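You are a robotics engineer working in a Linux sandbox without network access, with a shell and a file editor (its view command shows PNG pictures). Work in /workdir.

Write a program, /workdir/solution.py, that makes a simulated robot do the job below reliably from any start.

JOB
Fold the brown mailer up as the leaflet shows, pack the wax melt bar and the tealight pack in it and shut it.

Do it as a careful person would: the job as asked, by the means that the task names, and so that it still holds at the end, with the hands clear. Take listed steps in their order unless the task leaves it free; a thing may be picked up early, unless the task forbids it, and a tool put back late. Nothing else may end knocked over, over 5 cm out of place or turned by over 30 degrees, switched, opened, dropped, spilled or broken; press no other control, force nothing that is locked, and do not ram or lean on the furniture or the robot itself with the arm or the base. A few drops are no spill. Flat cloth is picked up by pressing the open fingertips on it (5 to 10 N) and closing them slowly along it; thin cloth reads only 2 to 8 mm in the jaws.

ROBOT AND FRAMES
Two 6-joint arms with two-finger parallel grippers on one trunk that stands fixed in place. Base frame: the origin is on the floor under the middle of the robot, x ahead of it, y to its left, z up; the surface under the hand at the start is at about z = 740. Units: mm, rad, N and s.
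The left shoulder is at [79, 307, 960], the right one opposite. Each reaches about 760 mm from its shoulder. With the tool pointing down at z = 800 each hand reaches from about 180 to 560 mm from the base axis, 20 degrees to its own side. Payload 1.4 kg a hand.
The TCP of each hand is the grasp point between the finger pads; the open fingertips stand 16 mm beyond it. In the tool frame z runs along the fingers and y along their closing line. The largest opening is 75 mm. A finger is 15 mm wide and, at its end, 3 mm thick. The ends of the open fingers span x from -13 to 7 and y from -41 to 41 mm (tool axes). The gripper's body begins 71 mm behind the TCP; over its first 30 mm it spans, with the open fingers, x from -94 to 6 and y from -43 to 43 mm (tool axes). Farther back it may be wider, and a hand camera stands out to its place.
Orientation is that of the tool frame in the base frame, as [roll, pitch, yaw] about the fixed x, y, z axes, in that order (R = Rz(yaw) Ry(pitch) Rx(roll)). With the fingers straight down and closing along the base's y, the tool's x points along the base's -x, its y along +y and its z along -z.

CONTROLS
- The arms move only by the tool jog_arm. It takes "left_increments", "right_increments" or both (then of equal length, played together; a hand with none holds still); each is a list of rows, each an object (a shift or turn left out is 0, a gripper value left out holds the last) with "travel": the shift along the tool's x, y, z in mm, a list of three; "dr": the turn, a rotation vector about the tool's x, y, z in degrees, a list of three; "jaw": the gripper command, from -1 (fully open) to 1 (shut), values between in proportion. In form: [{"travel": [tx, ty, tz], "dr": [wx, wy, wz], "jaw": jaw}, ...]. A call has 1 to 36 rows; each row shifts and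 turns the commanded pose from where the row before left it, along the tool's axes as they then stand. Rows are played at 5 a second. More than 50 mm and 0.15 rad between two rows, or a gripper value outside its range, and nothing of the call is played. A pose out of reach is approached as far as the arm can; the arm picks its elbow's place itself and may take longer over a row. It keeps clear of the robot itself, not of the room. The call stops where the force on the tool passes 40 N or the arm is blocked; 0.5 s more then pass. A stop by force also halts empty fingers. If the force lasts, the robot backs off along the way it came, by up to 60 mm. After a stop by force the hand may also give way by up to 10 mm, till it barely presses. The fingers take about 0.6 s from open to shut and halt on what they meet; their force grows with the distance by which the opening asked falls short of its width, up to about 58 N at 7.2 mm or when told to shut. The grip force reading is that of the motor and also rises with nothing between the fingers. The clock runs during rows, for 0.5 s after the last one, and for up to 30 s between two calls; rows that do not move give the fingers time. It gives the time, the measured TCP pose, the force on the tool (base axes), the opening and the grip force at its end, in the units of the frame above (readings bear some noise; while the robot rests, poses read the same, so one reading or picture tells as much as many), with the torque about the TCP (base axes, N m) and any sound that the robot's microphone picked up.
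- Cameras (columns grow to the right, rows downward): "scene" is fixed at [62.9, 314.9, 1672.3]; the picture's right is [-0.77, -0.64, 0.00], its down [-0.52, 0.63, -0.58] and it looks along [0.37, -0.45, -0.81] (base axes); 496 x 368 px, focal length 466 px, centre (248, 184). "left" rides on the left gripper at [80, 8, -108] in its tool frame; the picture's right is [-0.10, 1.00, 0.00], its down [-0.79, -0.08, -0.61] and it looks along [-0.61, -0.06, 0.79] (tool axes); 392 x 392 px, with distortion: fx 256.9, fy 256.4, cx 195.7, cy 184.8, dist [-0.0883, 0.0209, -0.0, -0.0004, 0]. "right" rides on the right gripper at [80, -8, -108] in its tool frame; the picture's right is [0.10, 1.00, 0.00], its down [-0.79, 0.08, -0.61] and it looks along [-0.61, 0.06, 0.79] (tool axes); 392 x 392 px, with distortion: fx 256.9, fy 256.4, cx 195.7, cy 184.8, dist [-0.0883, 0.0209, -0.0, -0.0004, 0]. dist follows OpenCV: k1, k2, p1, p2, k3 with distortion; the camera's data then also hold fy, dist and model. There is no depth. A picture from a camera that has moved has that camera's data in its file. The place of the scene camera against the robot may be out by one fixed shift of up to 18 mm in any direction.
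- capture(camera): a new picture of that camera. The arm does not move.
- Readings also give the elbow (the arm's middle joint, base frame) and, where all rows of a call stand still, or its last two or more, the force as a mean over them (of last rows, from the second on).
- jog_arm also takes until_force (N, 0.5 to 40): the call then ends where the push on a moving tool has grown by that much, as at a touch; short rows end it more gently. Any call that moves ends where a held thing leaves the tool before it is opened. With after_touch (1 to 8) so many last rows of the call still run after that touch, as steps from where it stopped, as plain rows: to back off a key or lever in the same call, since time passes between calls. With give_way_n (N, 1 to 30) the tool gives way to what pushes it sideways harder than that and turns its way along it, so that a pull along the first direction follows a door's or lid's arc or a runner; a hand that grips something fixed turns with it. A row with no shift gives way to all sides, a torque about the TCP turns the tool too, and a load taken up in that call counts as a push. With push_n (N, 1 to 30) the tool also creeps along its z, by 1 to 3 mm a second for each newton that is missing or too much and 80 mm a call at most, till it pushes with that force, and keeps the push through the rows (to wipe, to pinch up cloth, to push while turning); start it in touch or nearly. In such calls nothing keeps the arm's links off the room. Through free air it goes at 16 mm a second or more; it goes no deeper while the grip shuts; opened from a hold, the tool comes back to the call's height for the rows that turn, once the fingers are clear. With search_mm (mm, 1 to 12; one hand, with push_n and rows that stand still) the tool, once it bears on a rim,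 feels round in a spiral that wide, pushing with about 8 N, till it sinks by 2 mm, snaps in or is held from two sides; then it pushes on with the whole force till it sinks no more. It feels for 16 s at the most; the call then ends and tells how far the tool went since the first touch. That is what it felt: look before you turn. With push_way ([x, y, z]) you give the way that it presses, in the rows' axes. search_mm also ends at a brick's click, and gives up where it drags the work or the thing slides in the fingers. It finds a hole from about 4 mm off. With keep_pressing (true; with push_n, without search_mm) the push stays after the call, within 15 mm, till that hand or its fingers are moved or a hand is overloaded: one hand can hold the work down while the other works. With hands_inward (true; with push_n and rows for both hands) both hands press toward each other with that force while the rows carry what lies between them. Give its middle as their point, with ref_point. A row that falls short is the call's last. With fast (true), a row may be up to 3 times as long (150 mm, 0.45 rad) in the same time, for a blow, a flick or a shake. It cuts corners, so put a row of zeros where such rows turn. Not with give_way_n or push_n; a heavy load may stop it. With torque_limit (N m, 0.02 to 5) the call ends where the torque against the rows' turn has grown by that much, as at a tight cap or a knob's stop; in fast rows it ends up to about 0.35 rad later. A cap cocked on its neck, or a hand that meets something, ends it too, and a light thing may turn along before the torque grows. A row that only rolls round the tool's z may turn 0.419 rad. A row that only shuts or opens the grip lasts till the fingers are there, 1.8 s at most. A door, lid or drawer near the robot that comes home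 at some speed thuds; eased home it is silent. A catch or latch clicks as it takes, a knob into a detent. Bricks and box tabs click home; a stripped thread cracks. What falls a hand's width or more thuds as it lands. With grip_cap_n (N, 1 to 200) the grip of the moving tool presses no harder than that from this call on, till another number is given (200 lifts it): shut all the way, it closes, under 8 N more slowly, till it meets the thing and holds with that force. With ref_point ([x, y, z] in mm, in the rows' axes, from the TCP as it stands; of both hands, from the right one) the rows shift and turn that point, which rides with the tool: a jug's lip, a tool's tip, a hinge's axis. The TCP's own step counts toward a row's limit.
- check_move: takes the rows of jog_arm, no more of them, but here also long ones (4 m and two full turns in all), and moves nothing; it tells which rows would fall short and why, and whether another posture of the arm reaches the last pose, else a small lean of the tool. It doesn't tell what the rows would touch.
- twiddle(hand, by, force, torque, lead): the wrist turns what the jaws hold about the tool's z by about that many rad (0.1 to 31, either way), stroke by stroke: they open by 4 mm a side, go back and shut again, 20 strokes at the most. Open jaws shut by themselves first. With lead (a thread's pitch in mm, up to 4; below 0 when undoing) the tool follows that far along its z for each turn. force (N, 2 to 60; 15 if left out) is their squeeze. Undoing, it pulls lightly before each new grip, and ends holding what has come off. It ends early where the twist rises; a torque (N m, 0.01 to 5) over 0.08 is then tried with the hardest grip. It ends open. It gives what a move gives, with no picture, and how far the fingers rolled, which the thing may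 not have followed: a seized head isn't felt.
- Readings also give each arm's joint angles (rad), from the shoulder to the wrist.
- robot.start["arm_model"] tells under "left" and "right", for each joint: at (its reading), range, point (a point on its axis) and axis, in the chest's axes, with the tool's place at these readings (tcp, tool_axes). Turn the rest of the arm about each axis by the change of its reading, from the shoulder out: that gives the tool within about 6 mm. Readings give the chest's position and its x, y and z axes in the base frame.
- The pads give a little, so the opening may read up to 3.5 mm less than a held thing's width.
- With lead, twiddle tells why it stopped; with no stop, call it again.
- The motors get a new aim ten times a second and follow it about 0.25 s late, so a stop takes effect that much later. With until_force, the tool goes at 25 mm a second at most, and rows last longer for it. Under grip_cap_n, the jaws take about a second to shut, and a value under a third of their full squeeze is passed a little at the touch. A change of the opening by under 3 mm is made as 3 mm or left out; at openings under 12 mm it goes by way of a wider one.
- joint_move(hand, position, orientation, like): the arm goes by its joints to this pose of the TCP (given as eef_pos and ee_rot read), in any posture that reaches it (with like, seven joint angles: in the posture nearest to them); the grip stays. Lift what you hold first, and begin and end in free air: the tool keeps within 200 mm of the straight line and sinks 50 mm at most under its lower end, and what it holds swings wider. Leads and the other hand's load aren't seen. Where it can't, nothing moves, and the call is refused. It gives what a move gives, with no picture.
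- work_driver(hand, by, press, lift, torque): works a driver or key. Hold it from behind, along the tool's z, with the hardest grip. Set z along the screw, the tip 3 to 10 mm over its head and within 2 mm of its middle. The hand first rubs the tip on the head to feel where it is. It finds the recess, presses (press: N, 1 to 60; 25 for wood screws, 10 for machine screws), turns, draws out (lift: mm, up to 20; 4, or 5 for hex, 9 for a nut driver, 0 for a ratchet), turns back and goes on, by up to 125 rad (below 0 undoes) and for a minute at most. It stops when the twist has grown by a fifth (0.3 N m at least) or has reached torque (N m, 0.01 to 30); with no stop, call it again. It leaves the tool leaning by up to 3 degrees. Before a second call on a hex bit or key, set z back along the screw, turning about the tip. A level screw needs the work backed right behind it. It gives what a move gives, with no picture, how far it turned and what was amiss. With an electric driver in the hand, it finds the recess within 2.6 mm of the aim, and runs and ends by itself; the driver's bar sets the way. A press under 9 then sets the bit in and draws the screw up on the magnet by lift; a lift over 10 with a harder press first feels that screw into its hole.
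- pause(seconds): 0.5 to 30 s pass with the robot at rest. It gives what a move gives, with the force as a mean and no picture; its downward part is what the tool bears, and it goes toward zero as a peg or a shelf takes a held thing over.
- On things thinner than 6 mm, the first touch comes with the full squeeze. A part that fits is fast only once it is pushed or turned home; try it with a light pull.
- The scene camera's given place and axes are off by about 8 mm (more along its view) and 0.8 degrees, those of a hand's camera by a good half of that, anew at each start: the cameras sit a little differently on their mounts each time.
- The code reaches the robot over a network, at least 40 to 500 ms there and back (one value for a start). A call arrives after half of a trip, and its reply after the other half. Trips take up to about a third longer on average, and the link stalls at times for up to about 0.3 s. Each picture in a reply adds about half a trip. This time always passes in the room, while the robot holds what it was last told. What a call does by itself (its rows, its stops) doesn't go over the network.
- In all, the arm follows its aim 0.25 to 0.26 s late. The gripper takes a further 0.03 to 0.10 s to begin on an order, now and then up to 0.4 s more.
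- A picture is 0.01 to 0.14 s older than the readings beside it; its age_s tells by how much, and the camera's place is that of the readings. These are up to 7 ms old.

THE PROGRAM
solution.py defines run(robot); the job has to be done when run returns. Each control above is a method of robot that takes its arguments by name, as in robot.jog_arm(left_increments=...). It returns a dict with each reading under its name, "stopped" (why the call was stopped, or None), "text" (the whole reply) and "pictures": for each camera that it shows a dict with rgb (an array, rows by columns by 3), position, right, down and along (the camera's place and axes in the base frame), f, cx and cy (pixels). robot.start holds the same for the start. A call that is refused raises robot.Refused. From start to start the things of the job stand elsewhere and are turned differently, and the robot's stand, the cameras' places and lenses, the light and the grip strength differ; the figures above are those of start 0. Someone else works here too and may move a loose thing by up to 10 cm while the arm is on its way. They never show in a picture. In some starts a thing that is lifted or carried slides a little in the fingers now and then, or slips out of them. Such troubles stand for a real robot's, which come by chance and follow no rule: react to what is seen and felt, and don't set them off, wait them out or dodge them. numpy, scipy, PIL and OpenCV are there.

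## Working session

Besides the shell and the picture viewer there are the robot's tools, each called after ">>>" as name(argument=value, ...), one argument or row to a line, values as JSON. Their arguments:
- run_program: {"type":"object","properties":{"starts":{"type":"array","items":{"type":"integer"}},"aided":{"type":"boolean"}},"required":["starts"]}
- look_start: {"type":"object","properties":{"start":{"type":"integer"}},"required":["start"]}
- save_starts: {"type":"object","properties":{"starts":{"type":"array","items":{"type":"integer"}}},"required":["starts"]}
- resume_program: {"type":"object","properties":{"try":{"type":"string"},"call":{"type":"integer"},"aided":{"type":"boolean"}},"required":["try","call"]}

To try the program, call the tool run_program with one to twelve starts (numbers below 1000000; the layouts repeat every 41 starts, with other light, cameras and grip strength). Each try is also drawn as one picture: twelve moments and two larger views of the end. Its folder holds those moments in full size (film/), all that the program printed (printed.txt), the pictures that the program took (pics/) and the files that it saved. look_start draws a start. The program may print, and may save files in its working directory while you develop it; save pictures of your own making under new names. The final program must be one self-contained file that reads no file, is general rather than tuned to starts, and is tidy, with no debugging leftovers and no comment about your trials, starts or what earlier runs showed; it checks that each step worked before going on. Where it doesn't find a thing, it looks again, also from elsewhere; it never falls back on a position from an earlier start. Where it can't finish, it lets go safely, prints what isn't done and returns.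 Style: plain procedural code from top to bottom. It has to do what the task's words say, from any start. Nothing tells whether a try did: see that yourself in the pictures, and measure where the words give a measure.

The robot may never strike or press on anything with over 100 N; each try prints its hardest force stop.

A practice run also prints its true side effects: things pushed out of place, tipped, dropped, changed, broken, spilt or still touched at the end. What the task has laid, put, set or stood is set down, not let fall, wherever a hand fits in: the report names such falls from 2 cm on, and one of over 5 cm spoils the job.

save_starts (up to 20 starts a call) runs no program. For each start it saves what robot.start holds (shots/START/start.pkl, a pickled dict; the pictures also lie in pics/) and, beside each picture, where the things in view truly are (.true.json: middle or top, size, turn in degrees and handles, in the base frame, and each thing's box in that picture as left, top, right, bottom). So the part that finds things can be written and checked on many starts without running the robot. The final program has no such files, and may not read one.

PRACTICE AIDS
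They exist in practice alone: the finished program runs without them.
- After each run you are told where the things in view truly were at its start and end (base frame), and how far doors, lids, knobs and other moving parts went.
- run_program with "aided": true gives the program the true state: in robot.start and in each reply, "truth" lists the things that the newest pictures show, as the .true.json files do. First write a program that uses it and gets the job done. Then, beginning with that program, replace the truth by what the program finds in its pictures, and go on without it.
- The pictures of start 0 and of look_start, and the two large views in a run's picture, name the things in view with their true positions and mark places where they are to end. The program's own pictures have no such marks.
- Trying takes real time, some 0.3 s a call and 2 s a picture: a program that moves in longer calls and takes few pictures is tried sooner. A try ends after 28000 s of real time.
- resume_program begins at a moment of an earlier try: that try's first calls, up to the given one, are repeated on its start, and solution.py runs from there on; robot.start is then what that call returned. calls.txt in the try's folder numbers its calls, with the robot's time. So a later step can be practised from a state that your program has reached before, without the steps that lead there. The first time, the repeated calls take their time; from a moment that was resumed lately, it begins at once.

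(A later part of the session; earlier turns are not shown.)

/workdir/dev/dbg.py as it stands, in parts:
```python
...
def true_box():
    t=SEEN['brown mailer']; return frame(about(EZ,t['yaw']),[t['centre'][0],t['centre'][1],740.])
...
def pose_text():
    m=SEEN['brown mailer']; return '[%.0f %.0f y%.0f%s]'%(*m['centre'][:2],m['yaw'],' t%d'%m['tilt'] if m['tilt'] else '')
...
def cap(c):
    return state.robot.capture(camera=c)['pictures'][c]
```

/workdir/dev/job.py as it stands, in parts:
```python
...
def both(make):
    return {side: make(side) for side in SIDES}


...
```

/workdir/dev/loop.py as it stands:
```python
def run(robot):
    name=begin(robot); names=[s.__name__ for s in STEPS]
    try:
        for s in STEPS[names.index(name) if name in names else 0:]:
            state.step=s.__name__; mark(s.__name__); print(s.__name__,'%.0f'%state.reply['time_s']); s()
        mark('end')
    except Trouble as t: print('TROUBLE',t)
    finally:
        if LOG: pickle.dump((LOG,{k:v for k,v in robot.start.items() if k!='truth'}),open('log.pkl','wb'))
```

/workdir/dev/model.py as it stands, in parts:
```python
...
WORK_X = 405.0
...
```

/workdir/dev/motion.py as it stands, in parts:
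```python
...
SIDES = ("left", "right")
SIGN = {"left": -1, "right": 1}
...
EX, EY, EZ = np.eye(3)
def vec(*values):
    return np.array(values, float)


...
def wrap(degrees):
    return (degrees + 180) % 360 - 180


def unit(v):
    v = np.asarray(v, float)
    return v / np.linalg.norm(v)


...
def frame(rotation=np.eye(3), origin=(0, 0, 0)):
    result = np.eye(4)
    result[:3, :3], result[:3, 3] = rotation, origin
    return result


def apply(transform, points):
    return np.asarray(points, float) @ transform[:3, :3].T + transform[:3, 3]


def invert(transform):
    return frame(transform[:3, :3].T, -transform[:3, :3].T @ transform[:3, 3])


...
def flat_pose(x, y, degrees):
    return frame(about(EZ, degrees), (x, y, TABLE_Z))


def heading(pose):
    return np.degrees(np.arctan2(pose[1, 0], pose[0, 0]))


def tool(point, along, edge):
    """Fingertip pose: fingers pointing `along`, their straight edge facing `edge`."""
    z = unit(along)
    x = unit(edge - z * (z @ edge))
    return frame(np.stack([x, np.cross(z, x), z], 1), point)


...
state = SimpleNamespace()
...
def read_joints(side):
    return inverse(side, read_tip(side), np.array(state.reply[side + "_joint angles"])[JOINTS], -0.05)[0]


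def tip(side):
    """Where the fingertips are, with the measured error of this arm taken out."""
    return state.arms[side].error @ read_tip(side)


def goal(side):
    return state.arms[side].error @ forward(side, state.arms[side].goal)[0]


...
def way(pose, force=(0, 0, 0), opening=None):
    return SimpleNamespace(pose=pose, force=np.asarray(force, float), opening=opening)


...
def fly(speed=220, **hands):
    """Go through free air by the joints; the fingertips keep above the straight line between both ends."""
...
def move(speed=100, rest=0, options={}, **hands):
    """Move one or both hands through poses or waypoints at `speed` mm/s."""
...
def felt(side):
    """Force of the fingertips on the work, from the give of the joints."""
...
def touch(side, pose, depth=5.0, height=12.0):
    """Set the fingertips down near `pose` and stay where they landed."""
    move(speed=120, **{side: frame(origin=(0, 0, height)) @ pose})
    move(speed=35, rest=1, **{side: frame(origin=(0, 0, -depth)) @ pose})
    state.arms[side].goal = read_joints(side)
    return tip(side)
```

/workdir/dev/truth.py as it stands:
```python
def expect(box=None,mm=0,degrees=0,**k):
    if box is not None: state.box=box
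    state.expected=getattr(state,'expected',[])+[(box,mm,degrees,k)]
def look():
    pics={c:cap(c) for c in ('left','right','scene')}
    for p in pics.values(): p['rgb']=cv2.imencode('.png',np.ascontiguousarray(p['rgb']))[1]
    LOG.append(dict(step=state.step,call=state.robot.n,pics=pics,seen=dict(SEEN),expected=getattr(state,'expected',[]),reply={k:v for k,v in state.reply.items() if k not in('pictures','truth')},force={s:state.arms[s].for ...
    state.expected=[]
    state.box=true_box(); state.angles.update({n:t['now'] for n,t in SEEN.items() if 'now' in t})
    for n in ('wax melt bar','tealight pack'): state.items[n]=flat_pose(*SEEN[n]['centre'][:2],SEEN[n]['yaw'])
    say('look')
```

>>> run_program(
  starts=[35,1],
  aided=true,
)

```text
start 35: the program ran to its end; ended at 95 s after 60 calls; force stops 0; side effects: none; picture: runs/080_start35/film.png
truly, at the start (base frame, mm): brown mailer middle [486.0, 11.0, 741.0], turned -92.0 degrees; wax melt bar middle [470.0, 294.0, 749.0], turned -107.0 degrees; brown mailer inside top [490.0, 10.0, 743.0], turned -92.0 degrees; tealight pack middle [482.0, -339.0, 749.0], turned -95.0 degrees; brown mailer left front ear middle [407.0, 120.0, 741.0], turned to -0.0 degrees (shut 90.0, open 0.0); brown mailer front wall middle [403.0, 13.0, 741.0], turned to 0.0 degrees (shut 90.0, open 0.0); brown mailer left outer wall middle [489.0, 130.0, 741.0], turned to -0.0 degrees (shut 90.0, open 0.0); brown mailer left wall top middle [490.0, 165.0, 741.0], turned to -0.0 degrees (shut 90.0, open 0.0); brown mailer left inner wall middle [491.0, 199.0, 741.0], turned to -0.0 degrees (shut 90.0, open 0.0); brown mailer right front ear middle [401.0, -95.0, 741.0], turned to -0.0 degrees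 (shut 90.0, open 0.0); brown mailer left back ear middle [570.0, 116.0, 741.0], turned to 0.0 degrees (shut 90.0, open 0.0); brown mailer back wall middle [569.0, 8.0, 741.0], turned to -0.0 degrees (shut 90.0, open 0.0); brown mailer right outer wall middle [482.0, -109.0, 741.0], turned to -0.0 degrees (shut 90.0, open 0.0); brown mailer right wall top middle [481.0, -144.0, 741.0], turned to -0.0 degrees (shut 90.0, open 0.0); brown mailer right back ear middle [564.0, -99.0, 741.0], turned to 0.0 degrees (shut 90.0, open 0.0); brown mailer right inner wall middle [480.0, -178.0, 741.0], turned to -0.0 degrees (shut 90.0, open 0.0)
truly, at the end (base frame, mm): brown mailer middle [348.0, -113.0, 742.0], turned -13.0 degrees; wax melt bar middle [470.0, 294.0, 749.0], turned -107.0 degrees; brown mailer inside top [349.0, -109.0, 743.0], turned -13.0 degrees; tealight pack middle [482.0, -339.0, 749.0], turned -95.0 degrees; brown mailer left lid wing middle [288.0, 69.0, 742.0], turned to 0.1 degrees (shut 90.0, open 0.0); brown mailer front wall middle [330.0, -194.0, 742.0], turned to 0.0 degrees (shut 90.0, open 0.0); brown mailer lid middle [385.0, 47.0, 742.0], turned to 0.0 degrees (shut 90.0, open 0.0); brown mailer tuck flap middle [403.0, 123.0, 742.0], turned to 0.0 degrees (shut 90.0, open 0.0); brown mailer left front ear middle [225.0, -169.0, 742.0], turned to 0.0 degrees (shut 90.0, open 0.0); brown mailer left back ear middle [262.0, -10.0, 742.0], turned to 0.1 degrees (shut 90.0, open 0.0); brown mailer back wall middle [367.0, -32.0, 742.0], turned to -0.0 degrees (shut 90.0, open 0.0); brown mailer right front ear middle [435.0, -217.0, 742.0], turned to 0.1 degrees (shut 90.0, open 0.0); brown mailer left outer wall middle [231.0, -86.0, 741.0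], turned to -0.3 degrees (shut 90.0, open 0.0); brown mailer right lid wing middle [483.0, 24.0, 742.0], turned to 0.1 degrees (shut 90.0, open 0.0); brown mailer left wall top middle [197.0, -79.0, 741.0], turned to 0.1 degrees (shut 90.0, open 0.0); brown mailer right outer wall middle [465.0, -140.0, 742.0], turned to -0.0 degrees (shut 90.0, open 0.0)
truly, parts that move: brown mailer left front ear turns from 90 (shut) to 0 (open) degrees: -0 at the start, -0 to -0 on the way, 0 at the end; brown mailer front wall turns from 90 (shut) to 0 (open) degrees: 0 at the start, 0 to 0 on the way, 0 at the end; brown mailer left outer wall turns from 90 (shut) to 0 (open) degrees: -0 at the start, -0.3 to -0 on the way, -0.3 at the end; brown mailer left wall top turns from 90 (shut) to 0 (open) degrees: -0 at the start, -0 to 0.1 on the way, 0.1 at the end; brown mailer left inner wall turns from 90 (shut) to 0 (open) degrees: -0 at the start, -0 to -0 on the way, 0 at the end; brown mailer right front ear turns from 90 (shut) to 0 (open) degrees: -0 at the start, -0 to 0.1 on the way, 0.1 at the end; brown mailer left back ear turns from 90 (shut) to 0 (open) degrees: 0 at the start, 0 to 0.1 on the way, 0.1 at the end; brown mailer back wall turns from 90 (shut) to 0 (open) degrees: -0 at the start, -0 to -0 on the way, -0 at the end
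survey 0
  look [486 11 y-92] 
bring_blank 3
STOP left hand out of reach, approached as far as the arm can: row 20 (row 20: the arm would meet the robot's body; short by 10.0 mm and 0.0 rad)
  look [380 -57 y-59] 
  look [356 -84 y-40] 
  look [356 -99 y-21] 
  look [356 -106 y-16] 
  look [353 -108 y-14] 
  look [352 -112 y-14] 
  look [350 -112 y-13] 
  look [348 -113 y-13] 
TROUBLE the blank does not slide to where both hands reach it

start 1: the program ran to its end; ended at 87 s after 60 calls; force stops 0; side effects: none; picture: runs/080_start1/film.png
truly, at the start (base frame, mm): brown mailer middle [310.0, -194.0, 741.0], turned -85.0 degrees; wax melt bar middle [412.0, 173.0, 749.0], turned -110.0 degrees; brown mailer inside top [314.0, -194.0, 743.0], turned -85.0 degrees; tealight pack middle [425.0, -410.0, 749.0], turned -106.0 degrees; brown mailer right wall top middle [323.0, -348.0, 741.0], turned to -0.0 degrees (shut 90.0, open 0.0); brown mailer right outer wall middle [320.0, -314.0, 741.0], turned to -0.0 degrees (shut 90.0, open 0.0); brown mailer right inner wall middle [325.0, -382.0, 741.0], turned to -0.0 degrees (shut 90.0, open 0.0); brown mailer right back ear middle [400.0, -295.0, 741.0], turned to 0.0 degrees (shut 90.0, open 0.0); brown mailer right front ear middle [238.0, -308.0, 741.0], turned to -0.0 degrees (shut 90.0, open 0.0); brown mailer right lid wing middle [482.0, -281.0, 741.0], turned to 0.0 degrees (shut 90.0, open 0.0); brown mailer back wall middle [393.0, -188.0, 741.0], turned to -0.0 degrees (shut 90.0, open 0.0); brown mailer front wall middle [228.0, -201.0, 741.0], turned to 0.0 degrees (shut 90.0, open 0.0); lavender pane middle [553.0, 370.0, 807.0], turned -90.0 degrees; brown mailer lid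 middle [474.0, -181.0, 741.0], turned to -0.0 degrees (shut 90.0, open 0.0); heather pane middle [553.0, 495.0, 807.0], turned -90.0 degrees; brown mailer left back ear middle [383.0, -80.0, 741.0], turned to 0.0 degrees (shut 90.0, open 0.0)
truly, at the end (base frame, mm): brown mailer middle [392.0, -189.0, 742.0], turned -5.0 degrees; wax melt bar middle [412.0, 173.0, 749.0], turned -110.0 degrees; brown mailer inside top [393.0, -185.0, 743.0], turned -5.0 degrees; tealight pack middle [451.0, -418.0, 749.0], turned -130.0 degrees; brown mailer front wall middle [385.0, -271.0, 742.0], turned to 0.0 degrees (shut 90.0, open 0.0); brown mailer lid middle [408.0, -25.0, 741.0], turned to 0.0 degrees (shut 90.0, open 0.0); brown mailer tuck flap middle [415.0, 52.0, 742.0], turned to 0.0 degrees (shut 90.0, open 0.0); brown mailer back wall middle [400.0, -106.0, 742.0], turned to -0.0 degrees (shut 90.0, open 0.0); brown mailer left lid wing middle [308.0, -16.0, 742.0], turned to 0.1 degrees (shut 90.0, open 0.0); brown mailer right front ear middle [492.0, -280.0, 742.0], turned to 0.0 degrees (shut 90.0, open 0.0); brown mailer left front ear middle [278.0, -260.0, 742.0], turned to 0.0 degrees (shut 90.0, open 0.0); brown mailer right lid wing middle [508.0, -35.0, 742.0], turned to 0.1 degrees (shut 90.0, open 0.0); brown mailer right outer wall middle [512.0, -200.0, 742.0], turned to 0.0 degrees (shut 90.0, open 0.0); brown mailer left outer wall middle [273.0, -178.0, 742.0], turned to 0.0 degrees (shut 90.0, open 0.0); brown mailer left back ear middle [293.0, -98.0, 742.0], turned to 0.1 degrees (shut 90.0, open 0.0); brown mailer right back ear middle [507.0, -118.0, 742.0], turned to 0.1 degrees (shut 90.0, open 0.0)
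truly, parts that move: brown mailer right wall top turns from 90 (shut) to 0 (open) degrees: -0 at the start, -0 to 0.1 on the way, 0.1 at the end; brown mailer right outer wall turns from 90 (shut) to 0 (open) degrees: -0 at the start, -0 to -0 on the way, 0 at the end; brown mailer right inner wall turns from 90 (shut) to 0 (open) degrees: -0 at the start, -0 to -0 on the way, 0 at the end; brown mailer right back ear turns from 90 (shut) to 0 (open) degrees: 0 at the start, 0 to 0.1 on the way, 0.1 at the end; brown mailer right front ear turns from 90 (shut) to 0 (open) degrees: -0 at the start, -0 to -0 on the way, 0 at the end; brown mailer right lid wing turns from 90 (shut) to 0 (open) degrees: 0 at the start, 0 to 0.1 on the way, 0.1 at the end; brown mailer back wall turns from 90 (shut) to 0 (open) degrees: -0 at the start, -0 to -0 on the way, -0 at the end; brown mailer front wall turns from 90 (shut) to 0 (open) degrees: 0 at the start, 0 to 0 on the way, 0 at the end
survey 0
  look [310 -194 y-85] 
bring_blank 2
  look [340 -171 y-59] 
  look [354 -173 y-42] 
  look [378 -181 y-19] 
  look [388 -186 y-10] 
  look [391 -187 y-7] 
  look [392 -188 y-6] 
  look [392 -189 y-5] 
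  look [392 -189 y-5] 
TROUBLE the blank does not slide to where both hands reach it
```

View /workdir/runs/080_start35/film.png

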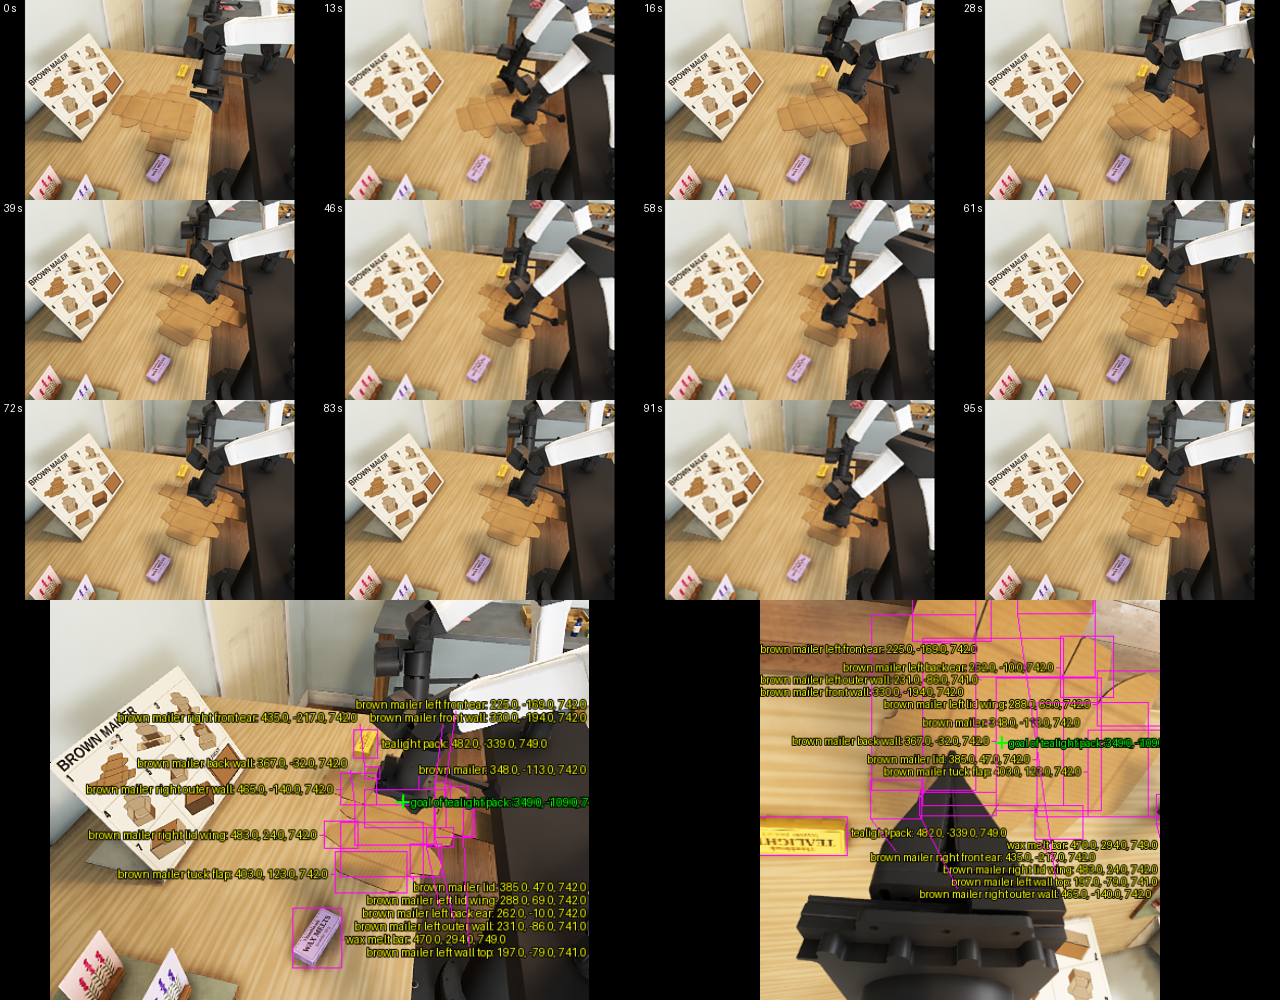

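```bash
cd /workdir/dev; grep -n "def drag" -A48 steps.py | head -90; cat ../runs/080_start35/calls.txt | head -20
```

```text
1 2.9 s jog_arm
2 3.1 s capture
3 3.4 s capture
4 3.8 s capture
5 6.9 s jog_arm
6 8.4 s jog_arm
7 13.3 s jog_arm
8 15.5 s jog_arm
9 15.7 s capture
10 16.1 s capture
11 16.4 s capture
12 19.1 s jog_arm
13 20.7 s jog_arm
14 24.4 s jog_arm
15 26.9 s jog_arm
16 27.1 s capture
17 27.4 s capture
18 27.8 s capture
19 30.1 s jog_arm
20 31.6 s jog_arm
```

```bash
cd /workdir/dev; grep -n "def .*drag\|def .*slide\|def .*bring" *.py old/*; grep -n "def drag" -A50 main.py old/* | cut -c1-220 | head -120
```

```text
job.py:56:def slide_blank(target):
job.py:87:def bring_blank():
main.py:1:def s_drag():
steps.py:57:def slide_blank(target):
old/main.py:1:def s_drag():
old/steps.py:57:def slide_blank(target):
```

```bash
cd /workdir/dev; sed -n 50,100p steps.py; sed -n 1,14p main.py; grep -l "s_drag\|drag" ../runs/*/printed.txt | tail -5; for f in $(grep -l "drag" ../runs/*/printed.txt | tail -3); do echo $f; head -12 $f | cut -c1-200; done
```

```text
    return frame(about(EZ, degrees), (x, y, TABLE_Z))


def heading(pose):
    return np.degrees(np.arctan2(pose[1, 0], pose[0, 0]))


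def slide_blank(target):
    """One stroke: both hands press on the flat blank and slide it toward `target`."""
    middle = vec(0, 60, 0)
    swing = (heading(target) - heading(state.box) + 180) % 360 - 180
    swing = swing / np.ceil(abs(swing) / 55 + 1e-6)

    def pose(share):
        centre = (1 - share) * apply(state.box, middle) + share * apply(target, middle)
        return flat_pose(*centre[:2], heading(state.box) + share * swing) @ frame(origin=-middle)

    spots = np.array([(x, y, 3) for x in range(-190, 191, 10) for y in range(-90, 251, 10) if abs(x) <= 55 or abs(y) <= 30], float)
    grips, leans = {}, {}
    for side, sign in zip(SIDES, (1, -1)):
        wish = vec(min(apply(pose(0.5), middle)[0], 430), apply(pose(0.5), middle)[1] + sign * 110, TABLE_Z)
        grips[side] = spots[np.argmin(np.linalg.norm(apply(pose(0.5), spots) - wish, axis=1))]
        leans[side] = vec(0.25, -0.25 * sign, -1)

    def hand(side, share, height=0, force=(0, 0, 0)):
        return way(tool(apply(pose(share), grips[side]) + height * EZ, leans[side], -EX), force, 0)

    move(speed=200, **{side: [hand(side, 0, 70), hand(side, 0, 12)] for side in SIDES})
    move(speed=35, rest=1, **{side: hand(side, 0, -4) for side in SIDES})
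    landed = {side: tip(side)[:3, 3] - apply(pose(0), grips[side]) for side in SIDES}
    for side in SIDES:
        grips[side] = grips[side] + pose(0)[:3, :3].T @ landed[side]
    paths = {}
    for side in SIDES:
        paths[side] = [hand(side, 0, 0, -PRESS * EZ)]
        for share in np.linspace(0.1, 1, 10):
            along = unit(apply(pose(share), grips[side]) - apply(pose(share - 0.1), grips[side]))
            paths[side].append(hand(side, share, 0, PRESS * (0.4 * along - EZ)))
    move(speed=70, rest=1, **paths)
    for side in SIDES:
        state.arms[side].goal = read_joints(side)
    move(speed=200, **{side: [goal(side), frame(origin=(0, 0, 70)) @ goal(side)] for side in SIDES})
    return pose(1)

PRESS = 6


def lift_lid_edge(side, push, top):
    """Push on the tuck flap's edge with one open finger and carry it up by friction."""
    gap, lean = 60, 8
    lengths = vec(WALL, LID, FLAP)
def s_drag():
    look(); w,t=SEEN['wax melt bar'],SEEN['tealight pack']
    target=flat_pose(np.clip((w['centre'][0]+t['centre'][0])/2,360,430),(w['centre'][1]+t['centre'][1])/2-75,5)
    for k in range(5):
        if abs(heading(state.box))<10 and np.linalg.norm(state.box[:2,3]-target[:2,3])<20: break
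        p=slide_blank(target); cap('left'); look()
def s_lift():
    move(speed=160,right=place(vec(0,-40,90),-slope(56),-EX,opening=0),left=place(vec(0,255,100),-slope(82,1),-EX,opening=60))
    hold_down('right',vec(0,-6,0),-slope(56),-EX,16); cap('left'); look()
    for k in range(3):
        lift_lid_edge('left',5,9)
        lift_lid_edge('left',7.5,21); say('set')
        if SEEN['back wall']['now']+SEEN['lid']['now']>3: break
def s_flap():
../runs/027_start0/printed.txt
../runs/027_start35/printed.txt
../runs/027_start9/printed.txt
../runs/029_start9/printed.txt
../runs/030_start9/printed.txt
../runs/027_start9/printed.txt
drag miss {'left': array([9.5, 2.2, 1.7]), 'right': array([-8.1, -4. , -0.3])}
want [ 368.9 -128.8] -44 got [356. -96.] -64.0
drag miss {'left': array([4.6, 1. , 0.2]), 'right': array([-8.5, -2.9, -0.2])}
want [ 379.2 -136.9] -32 got [ 365. -123.] -44.0
drag miss {'left': array([7.6, 3.5, 0.8]), 'right': array([-11.2,  -2.5,   0. ])}
want [ 411. -146.] 0 got [ 390. -136.] -20.0
drag miss {'left': array([8.1, 1.3, 0.1]), 'right': array([-6. , -2.6,  0. ])}
want [ 411. -146.] 0 got [ 397. -142.] -11.0
drag miss {'left': array([10.1, -0.3,  0.6]), 'right': array([-13.7,  -0.1,   0.1])}
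want [ 411. -146.] 0 got [ 399. -143.] -10.0
10 5 y 279 268 268 [261.6  50.2] [265.2  52. ] bw=7.1 l=8.1 tf=3.0 -> [272.1   2.1] l=0.5 tf=0.7
10 5 y 282 279 268 [261.2  50.3] [264.6  54.5] bw=7.7 l=8.3 tf=2.7 -> [272.1   0.9] bw=0.3 l=-0.4 tf=0.8
../runs/029_start9/printed.txt
drag miss {'left': array([-12.7,  -7.3,   0.5]), 'right': array([ 34.8, -12.6,   2.3])}
want [ 368.9 -108.8] -44 got [324. -83.] -71
drag miss {'left': array([-16.2,   2.5,  -1. ]), 'right': array([36.3, -3.6,  4.6])}
want [ 376.2 -114.8] -36 got [307. -77.] -64
drag miss {'left': array([  8.3, -18.9,   1.1]), 'right': array([34.7, -8.9,  3.4])}
want [ 379.2 -116.9] -32 got [329. -85.] -60
drag miss {'left': array([-11.8,  -2.3,  -0.5]), 'right': array([36.6, -7.4,  4.3])}
want [ 381. -118.] -30 got [317. -93.] -54
STOP right hand out of reach, approached as far as the arm can: row 1 (row 1: the arm would meet the robot's body; short by 4.0 mm and 0.017 rad)
Traceback (most recent call last):
../runs/030_start9/printed.txt
drag miss {'left': array([6.9, 1.8, 0.4]), 'right': array([-19.2,  -2.6,  -0.6])}
want [ 368.9 -108.8] -44 got [358. -82.] -63
drag miss {'left': array([ 3.1,  1.4, -0.9]), 'right': array([-17.8,  -4. ,  -0.9])}
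want [ 379.7 -117.2] -32 got [ 363. -104.] -45
drag miss {'left': array([7.5, 5.1, 0.1]), 'right': array([-24.7,  -5.1,  -0.6])}
want [ 411. -126.] 0 got [ 382. -115.] -22
drag miss {'left': array([ 8.1,  1.7, -0.4]), 'right': array([-17.5,  -3.3,  -0.6])}
want [ 411. -126.] 0 got [ 393. -121.] -13
drag miss {'left': array([10.5, -0.3, -0.1]), 'right': array([-15.1,  -1. ,  -0.3])}
want [ 411. -126.] 0 got [ 393. -122.] -12

 8 1 5 y 281 268 268: 40 62 2 bw=8 l=10 tf=4 -> [272.1   1.9] 
```

```bash
cd /workdir/dev; cat > exp.py <<'E'
def slide_blank(target):
    middle, press = vec(0, 60, 0), PRESS
    swing = wrap(heading(target) - heading(state.box))
    swing /= np.ceil(abs(swing) / 55 + 1e-6)

    def blank(share):
        centre = (1 - share) * apply(state.box, middle) + share * apply(target, middle)
        return flat_pose(*centre[:2], heading(state.box) + share * swing) @ frame(origin=-middle)

    def hand(side, share, height=0, force=(0, 0, 0)):
        return way(tool(apply(blank(share), grips[side]) + height * EZ, vec(0.25, 0.25 * SIGN[side], -1), -EX), force, 0)

    spots = np.array([(x, y, 3) for x in range(-190, 191, 10) for y in range(-90, 251, 10) if abs(x) <= 55 or abs(y) <= 30], float)
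    x, y, z = apply(blank(0.5), middle)
    grips = both(lambda side: spots[np.argmin(np.linalg.norm(apply(blank(0.5), spots) - (min(x, 430), y - 110 * SIGN[side], z), axis=1))])
    move(speed=200, **both(lambda side: [hand(side, 0, 70), hand(side, 0, 12)]))
    move(speed=35, rest=1, **both(lambda side: hand(side, 0, -4)))
    grips = both(lambda side: apply(invert(blank(0)), tip(side)[:3, 3]))
    lead = both(lambda side: 0.4*press*unit(apply(blank(0.1), grips[side]) - apply(blank(0), grips[side])) - press*EZ)
    move(**both(lambda side: hand(side, 0, 0, -press * EZ)))
    for share in (0.25,0.5,0.75,1,1,1):
        move(speed=70, **both(lambda side: hand(side, share, 0, lead[side])))
        lag = both(lambda side: (goal(side)-tip(side))[:3,3])
        f = both(felt)
        cap('right')
        print(share, *[(s[0], lag[s], f[s], 'slip', (apply(invert(true_box()), tip(s)[:3,3])-grips[s])[:2]) for s in SIDES], pose_text())
        for side in SIDES:
            lead[side][:2] = np.clip(lead[side][:2] + 0.15*lag[side][:2], -9, 9)
    for side in SIDES:
        state.arms[side].goal = read_joints(side)
    move(speed=200, **both(lambda side: [goal(side), frame(origin=(0, 0, 140)) @ goal(side)]))
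    expect(box=blank(1), mm=25, degrees=12)
np.set_printoptions(precision=0,suppress=True,linewidth=200)
def bring_blank():
    global PRESS
    target = flat_pose(WORK_X, state.middle - 75, 5)
    for PRESS in (6,3,3):
        slide_blank(target); look()
STEPS=[bring_blank]
E
sed -i "s/print(share, \*\[(s\[0\], lag\[s\], f\[s\], 'slip', (apply(invert(true_box()), tip(s)\[:3,3\])-grips\[s\])\[:2\]) for s in SIDES\], pose_text())/print(share, *[f'{s[0]} {lag[s]} {f[s]} slip {(apply(invert(true_box()), tip(s)[:3,3])-grips[s])[:2]}' for s in SIDES], pose_text())/" exp.py
./b.sh -r 080_start1 bring_blank motion.py model.py dbg.py truth.py job.py exp.py loop.py
```

```text
resume 080_start1 call 4
```

>>> resume_program(
  try="080_start1",
  call=4,
  aided=true,
)

```text
start 1: the program ran to its end; ended at 56 s after 57 calls; force stops 0; side effects: none; picture: runs/081_start1/film.png
truly, at the start (base frame, mm): brown mailer middle [310.0, -194.0, 741.0], turned -85.0 degrees; wax melt bar middle [412.0, 173.0, 749.0], turned -110.0 degrees; brown mailer inside top [314.0, -194.0, 743.0], turned -85.0 degrees; tealight pack middle [425.0, -410.0, 749.0], turned -106.0 degrees; brown mailer right wall top middle [323.0, -348.0, 741.0], turned to -0.0 degrees (shut 90.0, open 0.0); brown mailer right outer wall middle [320.0, -314.0, 741.0], turned to -0.0 degrees (shut 90.0, open 0.0); brown mailer right inner wall middle [325.0, -382.0, 741.0], turned to -0.0 degrees (shut 90.0, open 0.0); brown mailer right back ear middle [400.0, -295.0, 741.0], turned to 0.0 degrees (shut 90.0, open 0.0); brown mailer right front ear middle [238.0, -308.0, 741.0], turned to -0.0 degrees (shut 90.0, open 0.0); brown mailer right lid wing middle [482.0, -281.0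, 741.0], turned to 0.0 degrees (shut 90.0, open 0.0); brown mailer back wall middle [393.0, -188.0, 741.0], turned to -0.0 degrees (shut 90.0, open 0.0); brown mailer front wall middle [228.0, -201.0, 741.0], turned to 0.0 degrees (shut 90.0, open 0.0); lavender pane middle [553.0, 370.0, 807.0], turned -90.0 degrees; brown mailer lid middle [474.0, -181.0, 741.0], turned to -0.0 degrees (shut 90.0, open 0.0); heather pane middle [553.0, 495.0, 807.0], turned -90.0 degrees; brown mailer left back ear middle [383.0, -80.0, 741.0], turned to 0.0 degrees (shut 90.0, open 0.0)
truly, at the end (base frame, mm): brown mailer middle [344.0, -192.0, 742.0], turned -24.0 degrees; wax melt bar middle [412.0, 173.0, 749.0], turned -110.0 degrees; brown mailer inside top [345.0, -188.0, 743.0], turned -24.0 degrees; tealight pack middle [453.0, -416.0, 749.0], turned -131.0 degrees; brown mailer right outer wall middle [453.0, -241.0, 742.0], turned to -0.0 degrees (shut 90.0, open 0.0); brown mailer right wall top middle [485.0, -255.0, 742.0], turned to 0.2 degrees (shut 90.0, open 0.0); brown mailer left lid wing middle [319.0, -1.0, 742.0], turned to 0.1 degrees (shut 90.0, open 0.0); brown mailer right inner wall middle [516.0, -268.0, 742.0], turned to 0.1 degrees (shut 90.0, open 0.0); brown mailer lid middle [410.0, -42.0, 741.0], turned to 0.0 degrees (shut 90.0, open 0.0); brown mailer left back ear middle [278.0, -74.0, 742.0], turned to 0.0 degrees (shut 90.0, open 0.0); brown mailer right back ear middle [475.0, -161.0, 742.0], turned to 0.1 degrees (shut 90.0, open 0.0); brown mailer right front ear middle [409.0, -310.0, 742.0], turned to 0.0 degrees (shut 90.0, open 0.0); brown mailer back wall middle [377.0, -116.0, 742.0], turned to -0.0 degrees (shut 90.0, open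 0.0); brown mailer tuck flap middle [442.0, 29.0, 742.0], turned to 0.0 degrees (shut 90.0, open 0.0); brown mailer front wall middle [310.0, -268.0, 742.0], turned to 0.0 degrees (shut 90.0, open 0.0); brown mailer left outer wall middle [234.0, -144.0, 742.0], turned to 0.0 degrees (shut 90.0, open 0.0)
truly, parts that move: brown mailer right wall top turns from 90 (shut) to 0 (open) degrees: -0 at the start, -0 to 0.2 on the way, 0.2 at the end; brown mailer right outer wall turns from 90 (shut) to 0 (open) degrees: -0 at the start, -0 to -0 on the way, -0 at the end; brown mailer right inner wall turns from 90 (shut) to 0 (open) degrees: -0 at the start, -0 to 0.1 on the way, 0.1 at the end; brown mailer right back ear turns from 90 (shut) to 0 (open) degrees: 0 at the start, 0 to 0.1 on the way, 0.1 at the end; brown mailer right front ear turns from 90 (shut) to 0 (open) degrees: -0 at the start, -0 to -0 on the way, 0 at the end; brown mailer right lid wing turns from 90 (shut) to 0 (open) degrees: 0 at the start, 0 to 0 on the way, 0 at the end; brown mailer back wall turns from 90 (shut) to 0 (open) degrees: -0 at the start, -0 to -0 on the way, -0 at the end; brown mailer front wall turns from 90 (shut) to 0 (open) degrees: 0 at the start, 0 to 0 on the way, 0 at the end
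bring_blank 2
0.25 l [-3.  5.  1.] [-1.  4. -3.] slip [-8.  1.] r [18.  1.  1.] [  4.   2. -13.] slip [-0.  3.] [313 -190 y-82]
0.5 l [-2. -3.  2.] [-1.  3. -4.] slip [-14.  -4.] r [-3.  2. -2.] [  5.   2. -10.] slip [ 6. 18.] [329 -185 y-71]
0.75 l [-2. -1.  2.] [-1.  3. -3.] slip [-16.  -4.] r [-17.   3.  -3.] [ 2.  1. -7.] slip [15. 43.] [335 -181 y-64]
1 l [-0.  0.  2.] [-2.  3. -2.] slip [-17.  -4.] r [-7.  4. -1.] [ 1.  3. -9.] slip [17. 50.] [339 -175 y-58]
1 l [ 0. -0.  2.] [-2.  3. -2.] slip [-17.  -4.] r [-7.  3. -2.] [ 1.  3. -9.] slip [16. 50.] [339 -174 y-58]
1 l [ 0. -0.  2.] [-2.  3. -3.] slip [-17.  -4.] r [-7.  3. -1.] [-0.  3. -9.] slip [16. 50.] [339 -174 y-58]
  look [339 -174 y-58] 
0.25 l [-2.  3.  0.] [-1.  1. -1.] slip [-1. -3.] r [ 8. -0. -0.] [ 2.  0. -5.] slip [3. 1.] [341 -174 y-55]
0.5 l [-2.  1.  0.] [-1.  1. -3.] slip [-6. -6.] r [-13.   0.  -3.] [ 1. -0. -3.] slip [26. 25.] [342 -172 y-52]
0.75 l [-5. -0.  1.] [-2.  1. -3.] slip [-9. -6.] r [ 0. -1. -1.] [ 1.  1. -6.] slip [27. 27.] [342 -172 y-50]
1 l [-5. -2.  1.] [-2.  0. -4.] slip [-13.  -9.] r [11.  2. -0.] [ 2.  1. -8.] slip [30. 27.] [343 -172 y-47]
1 l [-2. -3.  1.] [-3.  0. -3.] slip [-12.  -9.] r [ 0.  2. -1.] [ 3.  1. -7.] slip [34. 31.] [345 -173 y-45]
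1 l [-2. -3.  1.] [-3. -0. -3.] slip [-13.  -9.] r [-3.  1. -1.] [ 2.  1. -6.] slip [37. 34.] [345 -173 y-45]
  look [345 -173 y-45] 
0.25 l [-8.  1. -0.] [-2.  0. -3.] slip [-9. -3.] r [15. -3.  0.] [ 3. -1. -4.] slip [7. 1.] [348 -174 y-43]
0.5 l [-4. -2.  0.] [-2. -1. -4.] slip [-14.  -8.] r [-23.   3.  -6.] [ 1. -0. -3.] slip [62. 33.] [344 -175 y-38]
0.75 l [-5. -3.  0.] [-3. -2. -6.] slip [-19. -11.] r [-1.  3. -1.] [ 0.  1. -6.] slip [66. 40.] [338 -180 y-35]
1 l [ 1. -5.  0.] [-3. -2. -5.] slip [-23. -17.] r [15.  6.  0.] [ 2.  2. -8.] slip [68. 41.] [339 -187 y-28]
1 l [ 3. -3.  0.] [-3. -2. -4.] slip [-22. -15.] r [ 3.  3. -1.] [ 3.  2. -6.] slip [72. 46.] [343 -191 y-25]
1 l [12.  1. -1.] [-1. -2. -4.] slip [-27. -21.] r [-10.   1.  -2.] [ 2.  2. -4.] slip [81. 52.] [344 -192 y-24]
  look [344 -192 y-24]
```

```bash
cd /workdir/dev; cat > exp.py <<'E'
def trial(name,along,edge,gap,d,press,speed=50):
    side='right'
    cap('scene'); cap('right'); B=true_box()
    p=apply(B,vec(0,0,3))
    P=lambda q:tool(q,along,edge)
    move(speed=160,right=[way(P(p+60*EZ),opening=gap)]); touch(side,P(p))
    p=tip(side)[:3,3]; g=apply(invert(B),p)
    move(right=way(P(p),-press*EZ))
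    move(speed=speed,rest=1,right=[way(P(p+0.1*d),press*(0.4*unit(d)-EZ)),way(P(p+d),press*(0.4*unit(d)-EZ))])
    f=felt(side); e=tip(side)[:3,3]-p
    state.arms[side].goal=read_joints(side)
    move(speed=200,right=[goal(side),frame(origin=(0,0,90))@goal(side)])
    cap('right'); m=apply(true_box(),g)-p
    print(name,d[:2],press,'tip',e[:2],'card',m[:2],'f',f,pose_text())
np.set_printoptions(precision=0,suppress=True,linewidth=200)
def bring_blank():
    fly(left=tool(vec(330,250,960),vec(0.05,0,-1),-EX))
    for name,along,edge,gap in (('fwd',vec(.25,0,-1),-EX,0),('vert',vec(0,0,-1),-EX,0),('back',vec(-.25,0,-1),-EX,0),('open',vec(0,0,-1),-EX,40),('side',vec(0,.5,-1),-EX,0),('sideE',vec(0,.7,-1),-EY,0)):
        for d in (vec(50,0,0),vec(0,50,0),vec(-40,0,0),vec(0,-40,0)):
            trial(name,along,edge,gap,d,6)
STEPS=[bring_blank]
E
./b.sh -r 080_start1 bring_blank motion.py model.py dbg.py truth.py job.py exp.py loop.py
```

```text
resume 080_start1 call 4
```

>>> resume_program(
  try="080_start1",
  call=4,
  aided=true,
)

```text
start 1: the program ran to its end; ended at 233 s after 217 calls; force stops 0; side effects: order box left front ear is still touched; picture: runs/082_start1/film.png
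truly, at the start (base frame, mm): brown mailer middle [310.0, -194.0, 741.0], turned -85.0 degrees; wax melt bar middle [412.0, 173.0, 749.0], turned -110.0 degrees; brown mailer inside top [314.0, -194.0, 743.0], turned -85.0 degrees; tealight pack middle [425.0, -410.0, 749.0], turned -106.0 degrees; brown mailer right wall top middle [323.0, -348.0, 741.0], turned to -0.0 degrees (shut 90.0, open 0.0); brown mailer right outer wall middle [320.0, -314.0, 741.0], turned to -0.0 degrees (shut 90.0, open 0.0); brown mailer right inner wall middle [325.0, -382.0, 741.0], turned to -0.0 degrees (shut 90.0, open 0.0); brown mailer right back ear middle [400.0, -295.0, 741.0], turned to 0.0 degrees (shut 90.0, open 0.0); brown mailer right front ear middle [238.0, -308.0, 741.0], turned to -0.0 degrees (shut 90.0, open 0.0); brown mailer right lid wing middle [482.0, -281.0, 741.0], turned to 0.0 degrees (shut 90.0, open 0.0); brown mailer back wall middle [393.0, -188.0, 741.0], turned to -0.0 degrees (shut 90.0, open 0.0); brown mailer front wall middle [228.0, -201.0, 741.0], turned to 0.0 degrees (shut 90.0, open 0.0); lavender pane middle [553.0, 370.0, 807.0], turned -90.0 degrees; brown mailer lid middle [474.0, -181.0, 741.0], turned to -0.0 degrees (shut 90.0, open 0.0); heather pane middle [553.0, 495.0, 807.0], turned -90.0 degrees; brown mailer left back ear middle [383.0, -80.0, 741.0], turned to 0.0 degrees (shut 90.0, open 0.0)
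truly, at the end (base frame, mm): brown mailer middle [173.0, -161.0, 734.0], turned -91.0 degrees; wax melt bar middle [412.0, 173.0, 749.0], turned -110.0 degrees; tealight pack middle [425.0, -410.0, 749.0], turned -106.0 degrees; brown mailer back wall middle [252.0, -163.0, 758.0], turned to -1.5 degrees (shut 90.0, open 0.0); brown mailer right back ear middle [248.0, -270.0, 757.0], turned to 0.0 degrees (shut 90.0, open 0.0); brown mailer right outer wall middle [170.0, -281.0, 733.0], turned to 0.0 degrees (shut 90.0, open 0.0); brown mailer lid middle [330.0, -164.0, 780.0], turned to -0.2 degrees (shut 90.0, open 0.0); brown mailer left back ear middle [253.0, -55.0, 758.0], turned to 0.0 degrees (shut 90.0, open 0.0); brown mailer left outer wall middle [175.0, -41.0, 734.0], turned to -0.0 degrees (shut 90.0, open 0.0); brown mailer right lid wing middle [328.0, -265.0, 779.0], turned to -0.1 degrees (shut 90.0, open 0.0); brown mailer right wall top middle [169.0, -315.0, 732.0], turned to -0.0 degrees (shut 90.0, open 0.0); brown mailer left lid wing middle [332.0, -64.0, 781.0], turned to -0.1 degrees (shut 90.0, open 0.0); brown mailer left wall top middle [176.0, -6.0, 735.0], turned to 0.0 degrees (shut 90.0, open 0.0); brown mailer right inner wall middle [168.0, -349.0, 732.0], turned to -0.0 degrees (shut 90.0, open 0.0); brown mailer tuck flap middle [405.0, -166.0, 801.0], turned to 0.3 degrees (shut 90.0, open 0.0); brown mailer left inner wall middle [177.0, 28.0, 735.0], turned to 0.0 degrees (shut 90.0, open 0.0)
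truly, parts that move: brown mailer right wall top turns from 90 (shut) to 0 (open) degrees: -0 at the start, -0 to -0 on the way, -0 at the end; brown mailer right outer wall turns from 90 (shut) to 0 (open) degrees: -0 at the start, -0 to -0 on the way, 0 at the end; brown mailer right inner wall turns from 90 (shut) to 0 (open) degrees: -0 at the start, -0 to -0 on the way, -0 at the end; brown mailer right back ear turns from 90 (shut) to 0 (open) degrees: 0 at the start, 0 to 0 on the way, 0 at the end; brown mailer right front ear turns from 90 (shut) to 0 (open) degrees: -0 at the start, -0 to -0 on the way, 0 at the end; brown mailer right lid wing turns from 90 (shut) to 0 (open) degrees: 0 at the start, -0.1 to 0 on the way, -0.1 at the end; brown mailer back wall turns from 90 (shut) to 0 (open) degrees: -0 at the start, -2.9 to -0 on the way, -1.5 at the end; brown mailer front wall turns from 90 (shut) to 0 (open) degrees: 0 at the start, 0 to 0.1 on the way, 0.1 at the end
h, approached as far as the arm can: row 1 (row 1: the arm would meet the robot's body; short by 3.0 mm and 0.14 rad)
STOP right hand out of reach, approached as far as the arm can: row 1 (row 1: the arm would meet the robot's body; short by 3.0 mm and 0.087 rad)
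sideE [50.  0.] 6 tip [-0.  0.] card [0. 0.] f [-0. -0. -1.] [173 -160 y-91 t18]
STOP right hand out of reach, approached as far as the arm can: row 3 (row 3: the arm would meet the robot's body; short by 5.0 mm and 0.052 rad)
STOP right hand out of reach, approached as far as the arm can: row 1 (row 1: the arm would meet the robot's body; short by 21.0 mm and 0.14 rad)
STOP right hand out of reach, approached as far as the arm can: row 1 (row 1: the arm would meet the robot's body; short by 10.0 mm and 0.052 rad)
STOP right hand out of reach, approached as far as the arm can: row 1 (row 1: the arm would meet the robot's body; short by 4.0 mm and 0.14 rad)
STOP right hand out of reach, approached as far as the arm can: row 1 (row 1: the arm would meet the robot's body; short by 4.0 mm and 0.087 rad)
sideE [ 0. 50.] 6 tip [-0.  0.] card [0. 0.] f [-0. -0. -1.] [173 -160 y-91 t18]
STOP right hand out of reach, approached as far as the arm can: row 5 (row 5: the arm would meet the robot's body; short by 4.0 mm and 0.017 rad)
STOP right hand out of reach, approached as far as the arm can: row 1 (row 1: the arm would meet the robot's body; short by 20.0 mm and 0.122 rad)
STOP right hand out of reach, approached as far as the arm can: row 1 (row 1: the arm would meet the robot's body; short by 9.0 mm and 0.052 rad)
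sideE [-40.   0.] 6 tip [-62. -18.] card [ 0. -1.] f [ 0. -2.  1.] [173 -161 y-91 t18]
STOP right hand out of reach, approached as far as the arm can: row 6 (row 6: the arm would meet the robot's body; short by 26.0 mm and 0.017 rad)
STOP right hand out of reach, approached as far as the arm can: row 1 (row 1: the arm would meet the robot's body; short by 24.0 mm and 0.017 rad)
STOP right hand out of reach, approached as far as the arm can: row 1 (row 1: the arm would meet the robot's body; short by 11.0 mm and 0.017 rad)
STOP right hand out of reach, approached as far as the arm can: row 1 (row 1: the arm would meet the robot's body; short by 11.0 mm and 0.035 rad)
STOP right hand out of reach, approached as far as the arm can: row 1 (row 1: the arm would meet the robot's body; short by 41.0 mm and 0.122 rad)
sideE [  0. -40.] 6 tip [-0.  0.] card [0. 0.] f [-0. -0. -1.] [173 -161 y-91 t17]
```

```bash
cd /workdir/dev; grep -v STOP ../runs/082_start1/printed.txt | head -24
```

```text
bring_blank 2
fwd [50.  0.] 6 tip [28. -1.] card [22.  1.] f [ 5. -0. -9.] [332 -193 y-85]
fwd [ 0. 50.] 6 tip [-2. 43.] card [-0. 31.] f [ 0.  3. -9.] [332 -162 y-87]
fwd [-40.   0.] 6 tip [-7.  2.] card [-4. -1.] f [-0. -0. -1.] [328 -163 y-87]
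fwd [  0. -40.] 6 tip [0. 0.] card [0. 0.] f [-0. -0. -1.] [328 -163 y-87]
vert [50.  0.] 6 tip [ 3. -4.] card [0. 0.] f [ 8. -2. -3.] [328 -163 y-87]
vert [ 0. 50.] 6 tip [-3. 18.] card [-3. 12.] f [-2.  8. -8.] [325 -151 y-87]
vert [-40.   0.] 6 tip [-6.  2.] card [-2.  1.] f [-0. -0. -1.] [323 -150 y-87]
vert [  0. -40.] 6 tip [-4.  0.] card [-1. -1.] f [-0. -0. -1.] [322 -151 y-87]
back [50.  0.] 6 tip [-5. -5.] card [-30.  -9.] f [12. -3.  1.] [292 -161 y-88]
back [ 0. 50.] 6 tip [-30.  24.] card [-47.  19.] f [ 3.  6. -2.] [245 -143 y-90]
back [-40.   0.] 6 tip [-57. -14.] card [-52.  -9.] f [-0.  0. -1.] [193 -152 y-90 t15]
back [  0. -40.] 6 tip [  1. -31.] card [ -1. -23.] f [ 3. -6. -0.] [192 -175 y-89 t1]
open [50.  0.] 6 tip [0. 0.] card [0. 0.] f [-0. -0. -1.] [192 -175 y-89 t1]
open [ 0. 50.] 6 tip [-9. 37.] card [-12.  15.] f [-0. -0. -1.] [180 -160 y-91]
open [-40.   0.] 6 tip [-11.  -6.] card [-7.  0.] f [-0. -0. -1.] [173 -160 y-91 t18]
open [  0. -40.] 6 tip [-0. -3.] card [0. 0.] f [-0. -0. -1.] [173 -160 y-91 t18]
side [50.  0.] 6 tip [65. -8.] card [0. 0.] f [-1. -1.  2.] [173 -160 y-91 t18]
side [ 0. 50.] 6 tip [-1. 52.] card [0. 0.] f [ 1. -1. -2.] [173 -160 y-91 t18]
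side [-40.   0.] 6 tip [-2. -3.] card [0. 0.] f [-0. -0. -1.] [173 -160 y-91 t18]
side [  0. -40.] 6 tip [-0. -0.] card [0. 0.] f [-0. -0. -1.] [173 -160 y-91 t18]
sideE [50.  0.] 6 tip [-0.  0.] card [0. 0.] f [-0. -0. -1.] [173 -160 y-91 t18]
sideE [ 0. 50.] 6 tip [-0.  0.] card [0. 0.] f [-0. -0. -1.] [173 -160 y-91 t18]
sideE [-40.   0.] 6 tip [-62. -18.] card [ 0. -1.] f [ 0. -2.  1.] [173 -161 y-91 t18]
```

```bash
cd /workdir/dev; sed -i 's/p=apply(B,vec(0,0,3))/p=vec(410,-185,743)-d\/2/; s/vec(-40,0,0),vec(0,-40,0)/vec(-50,0,0),vec(0,-50,0)/; s/(.back.,vec(-.25,0,-1)/("back",vec(-.15,0,-1)/; s/cap(.scene.); cap(.right.); B/B/' exp.py
./b.sh -r 080_start1 bring_blank motion.py model.py dbg.py truth.py job.py exp.py loop.py
```

```text
resume 080_start1 call 4
```

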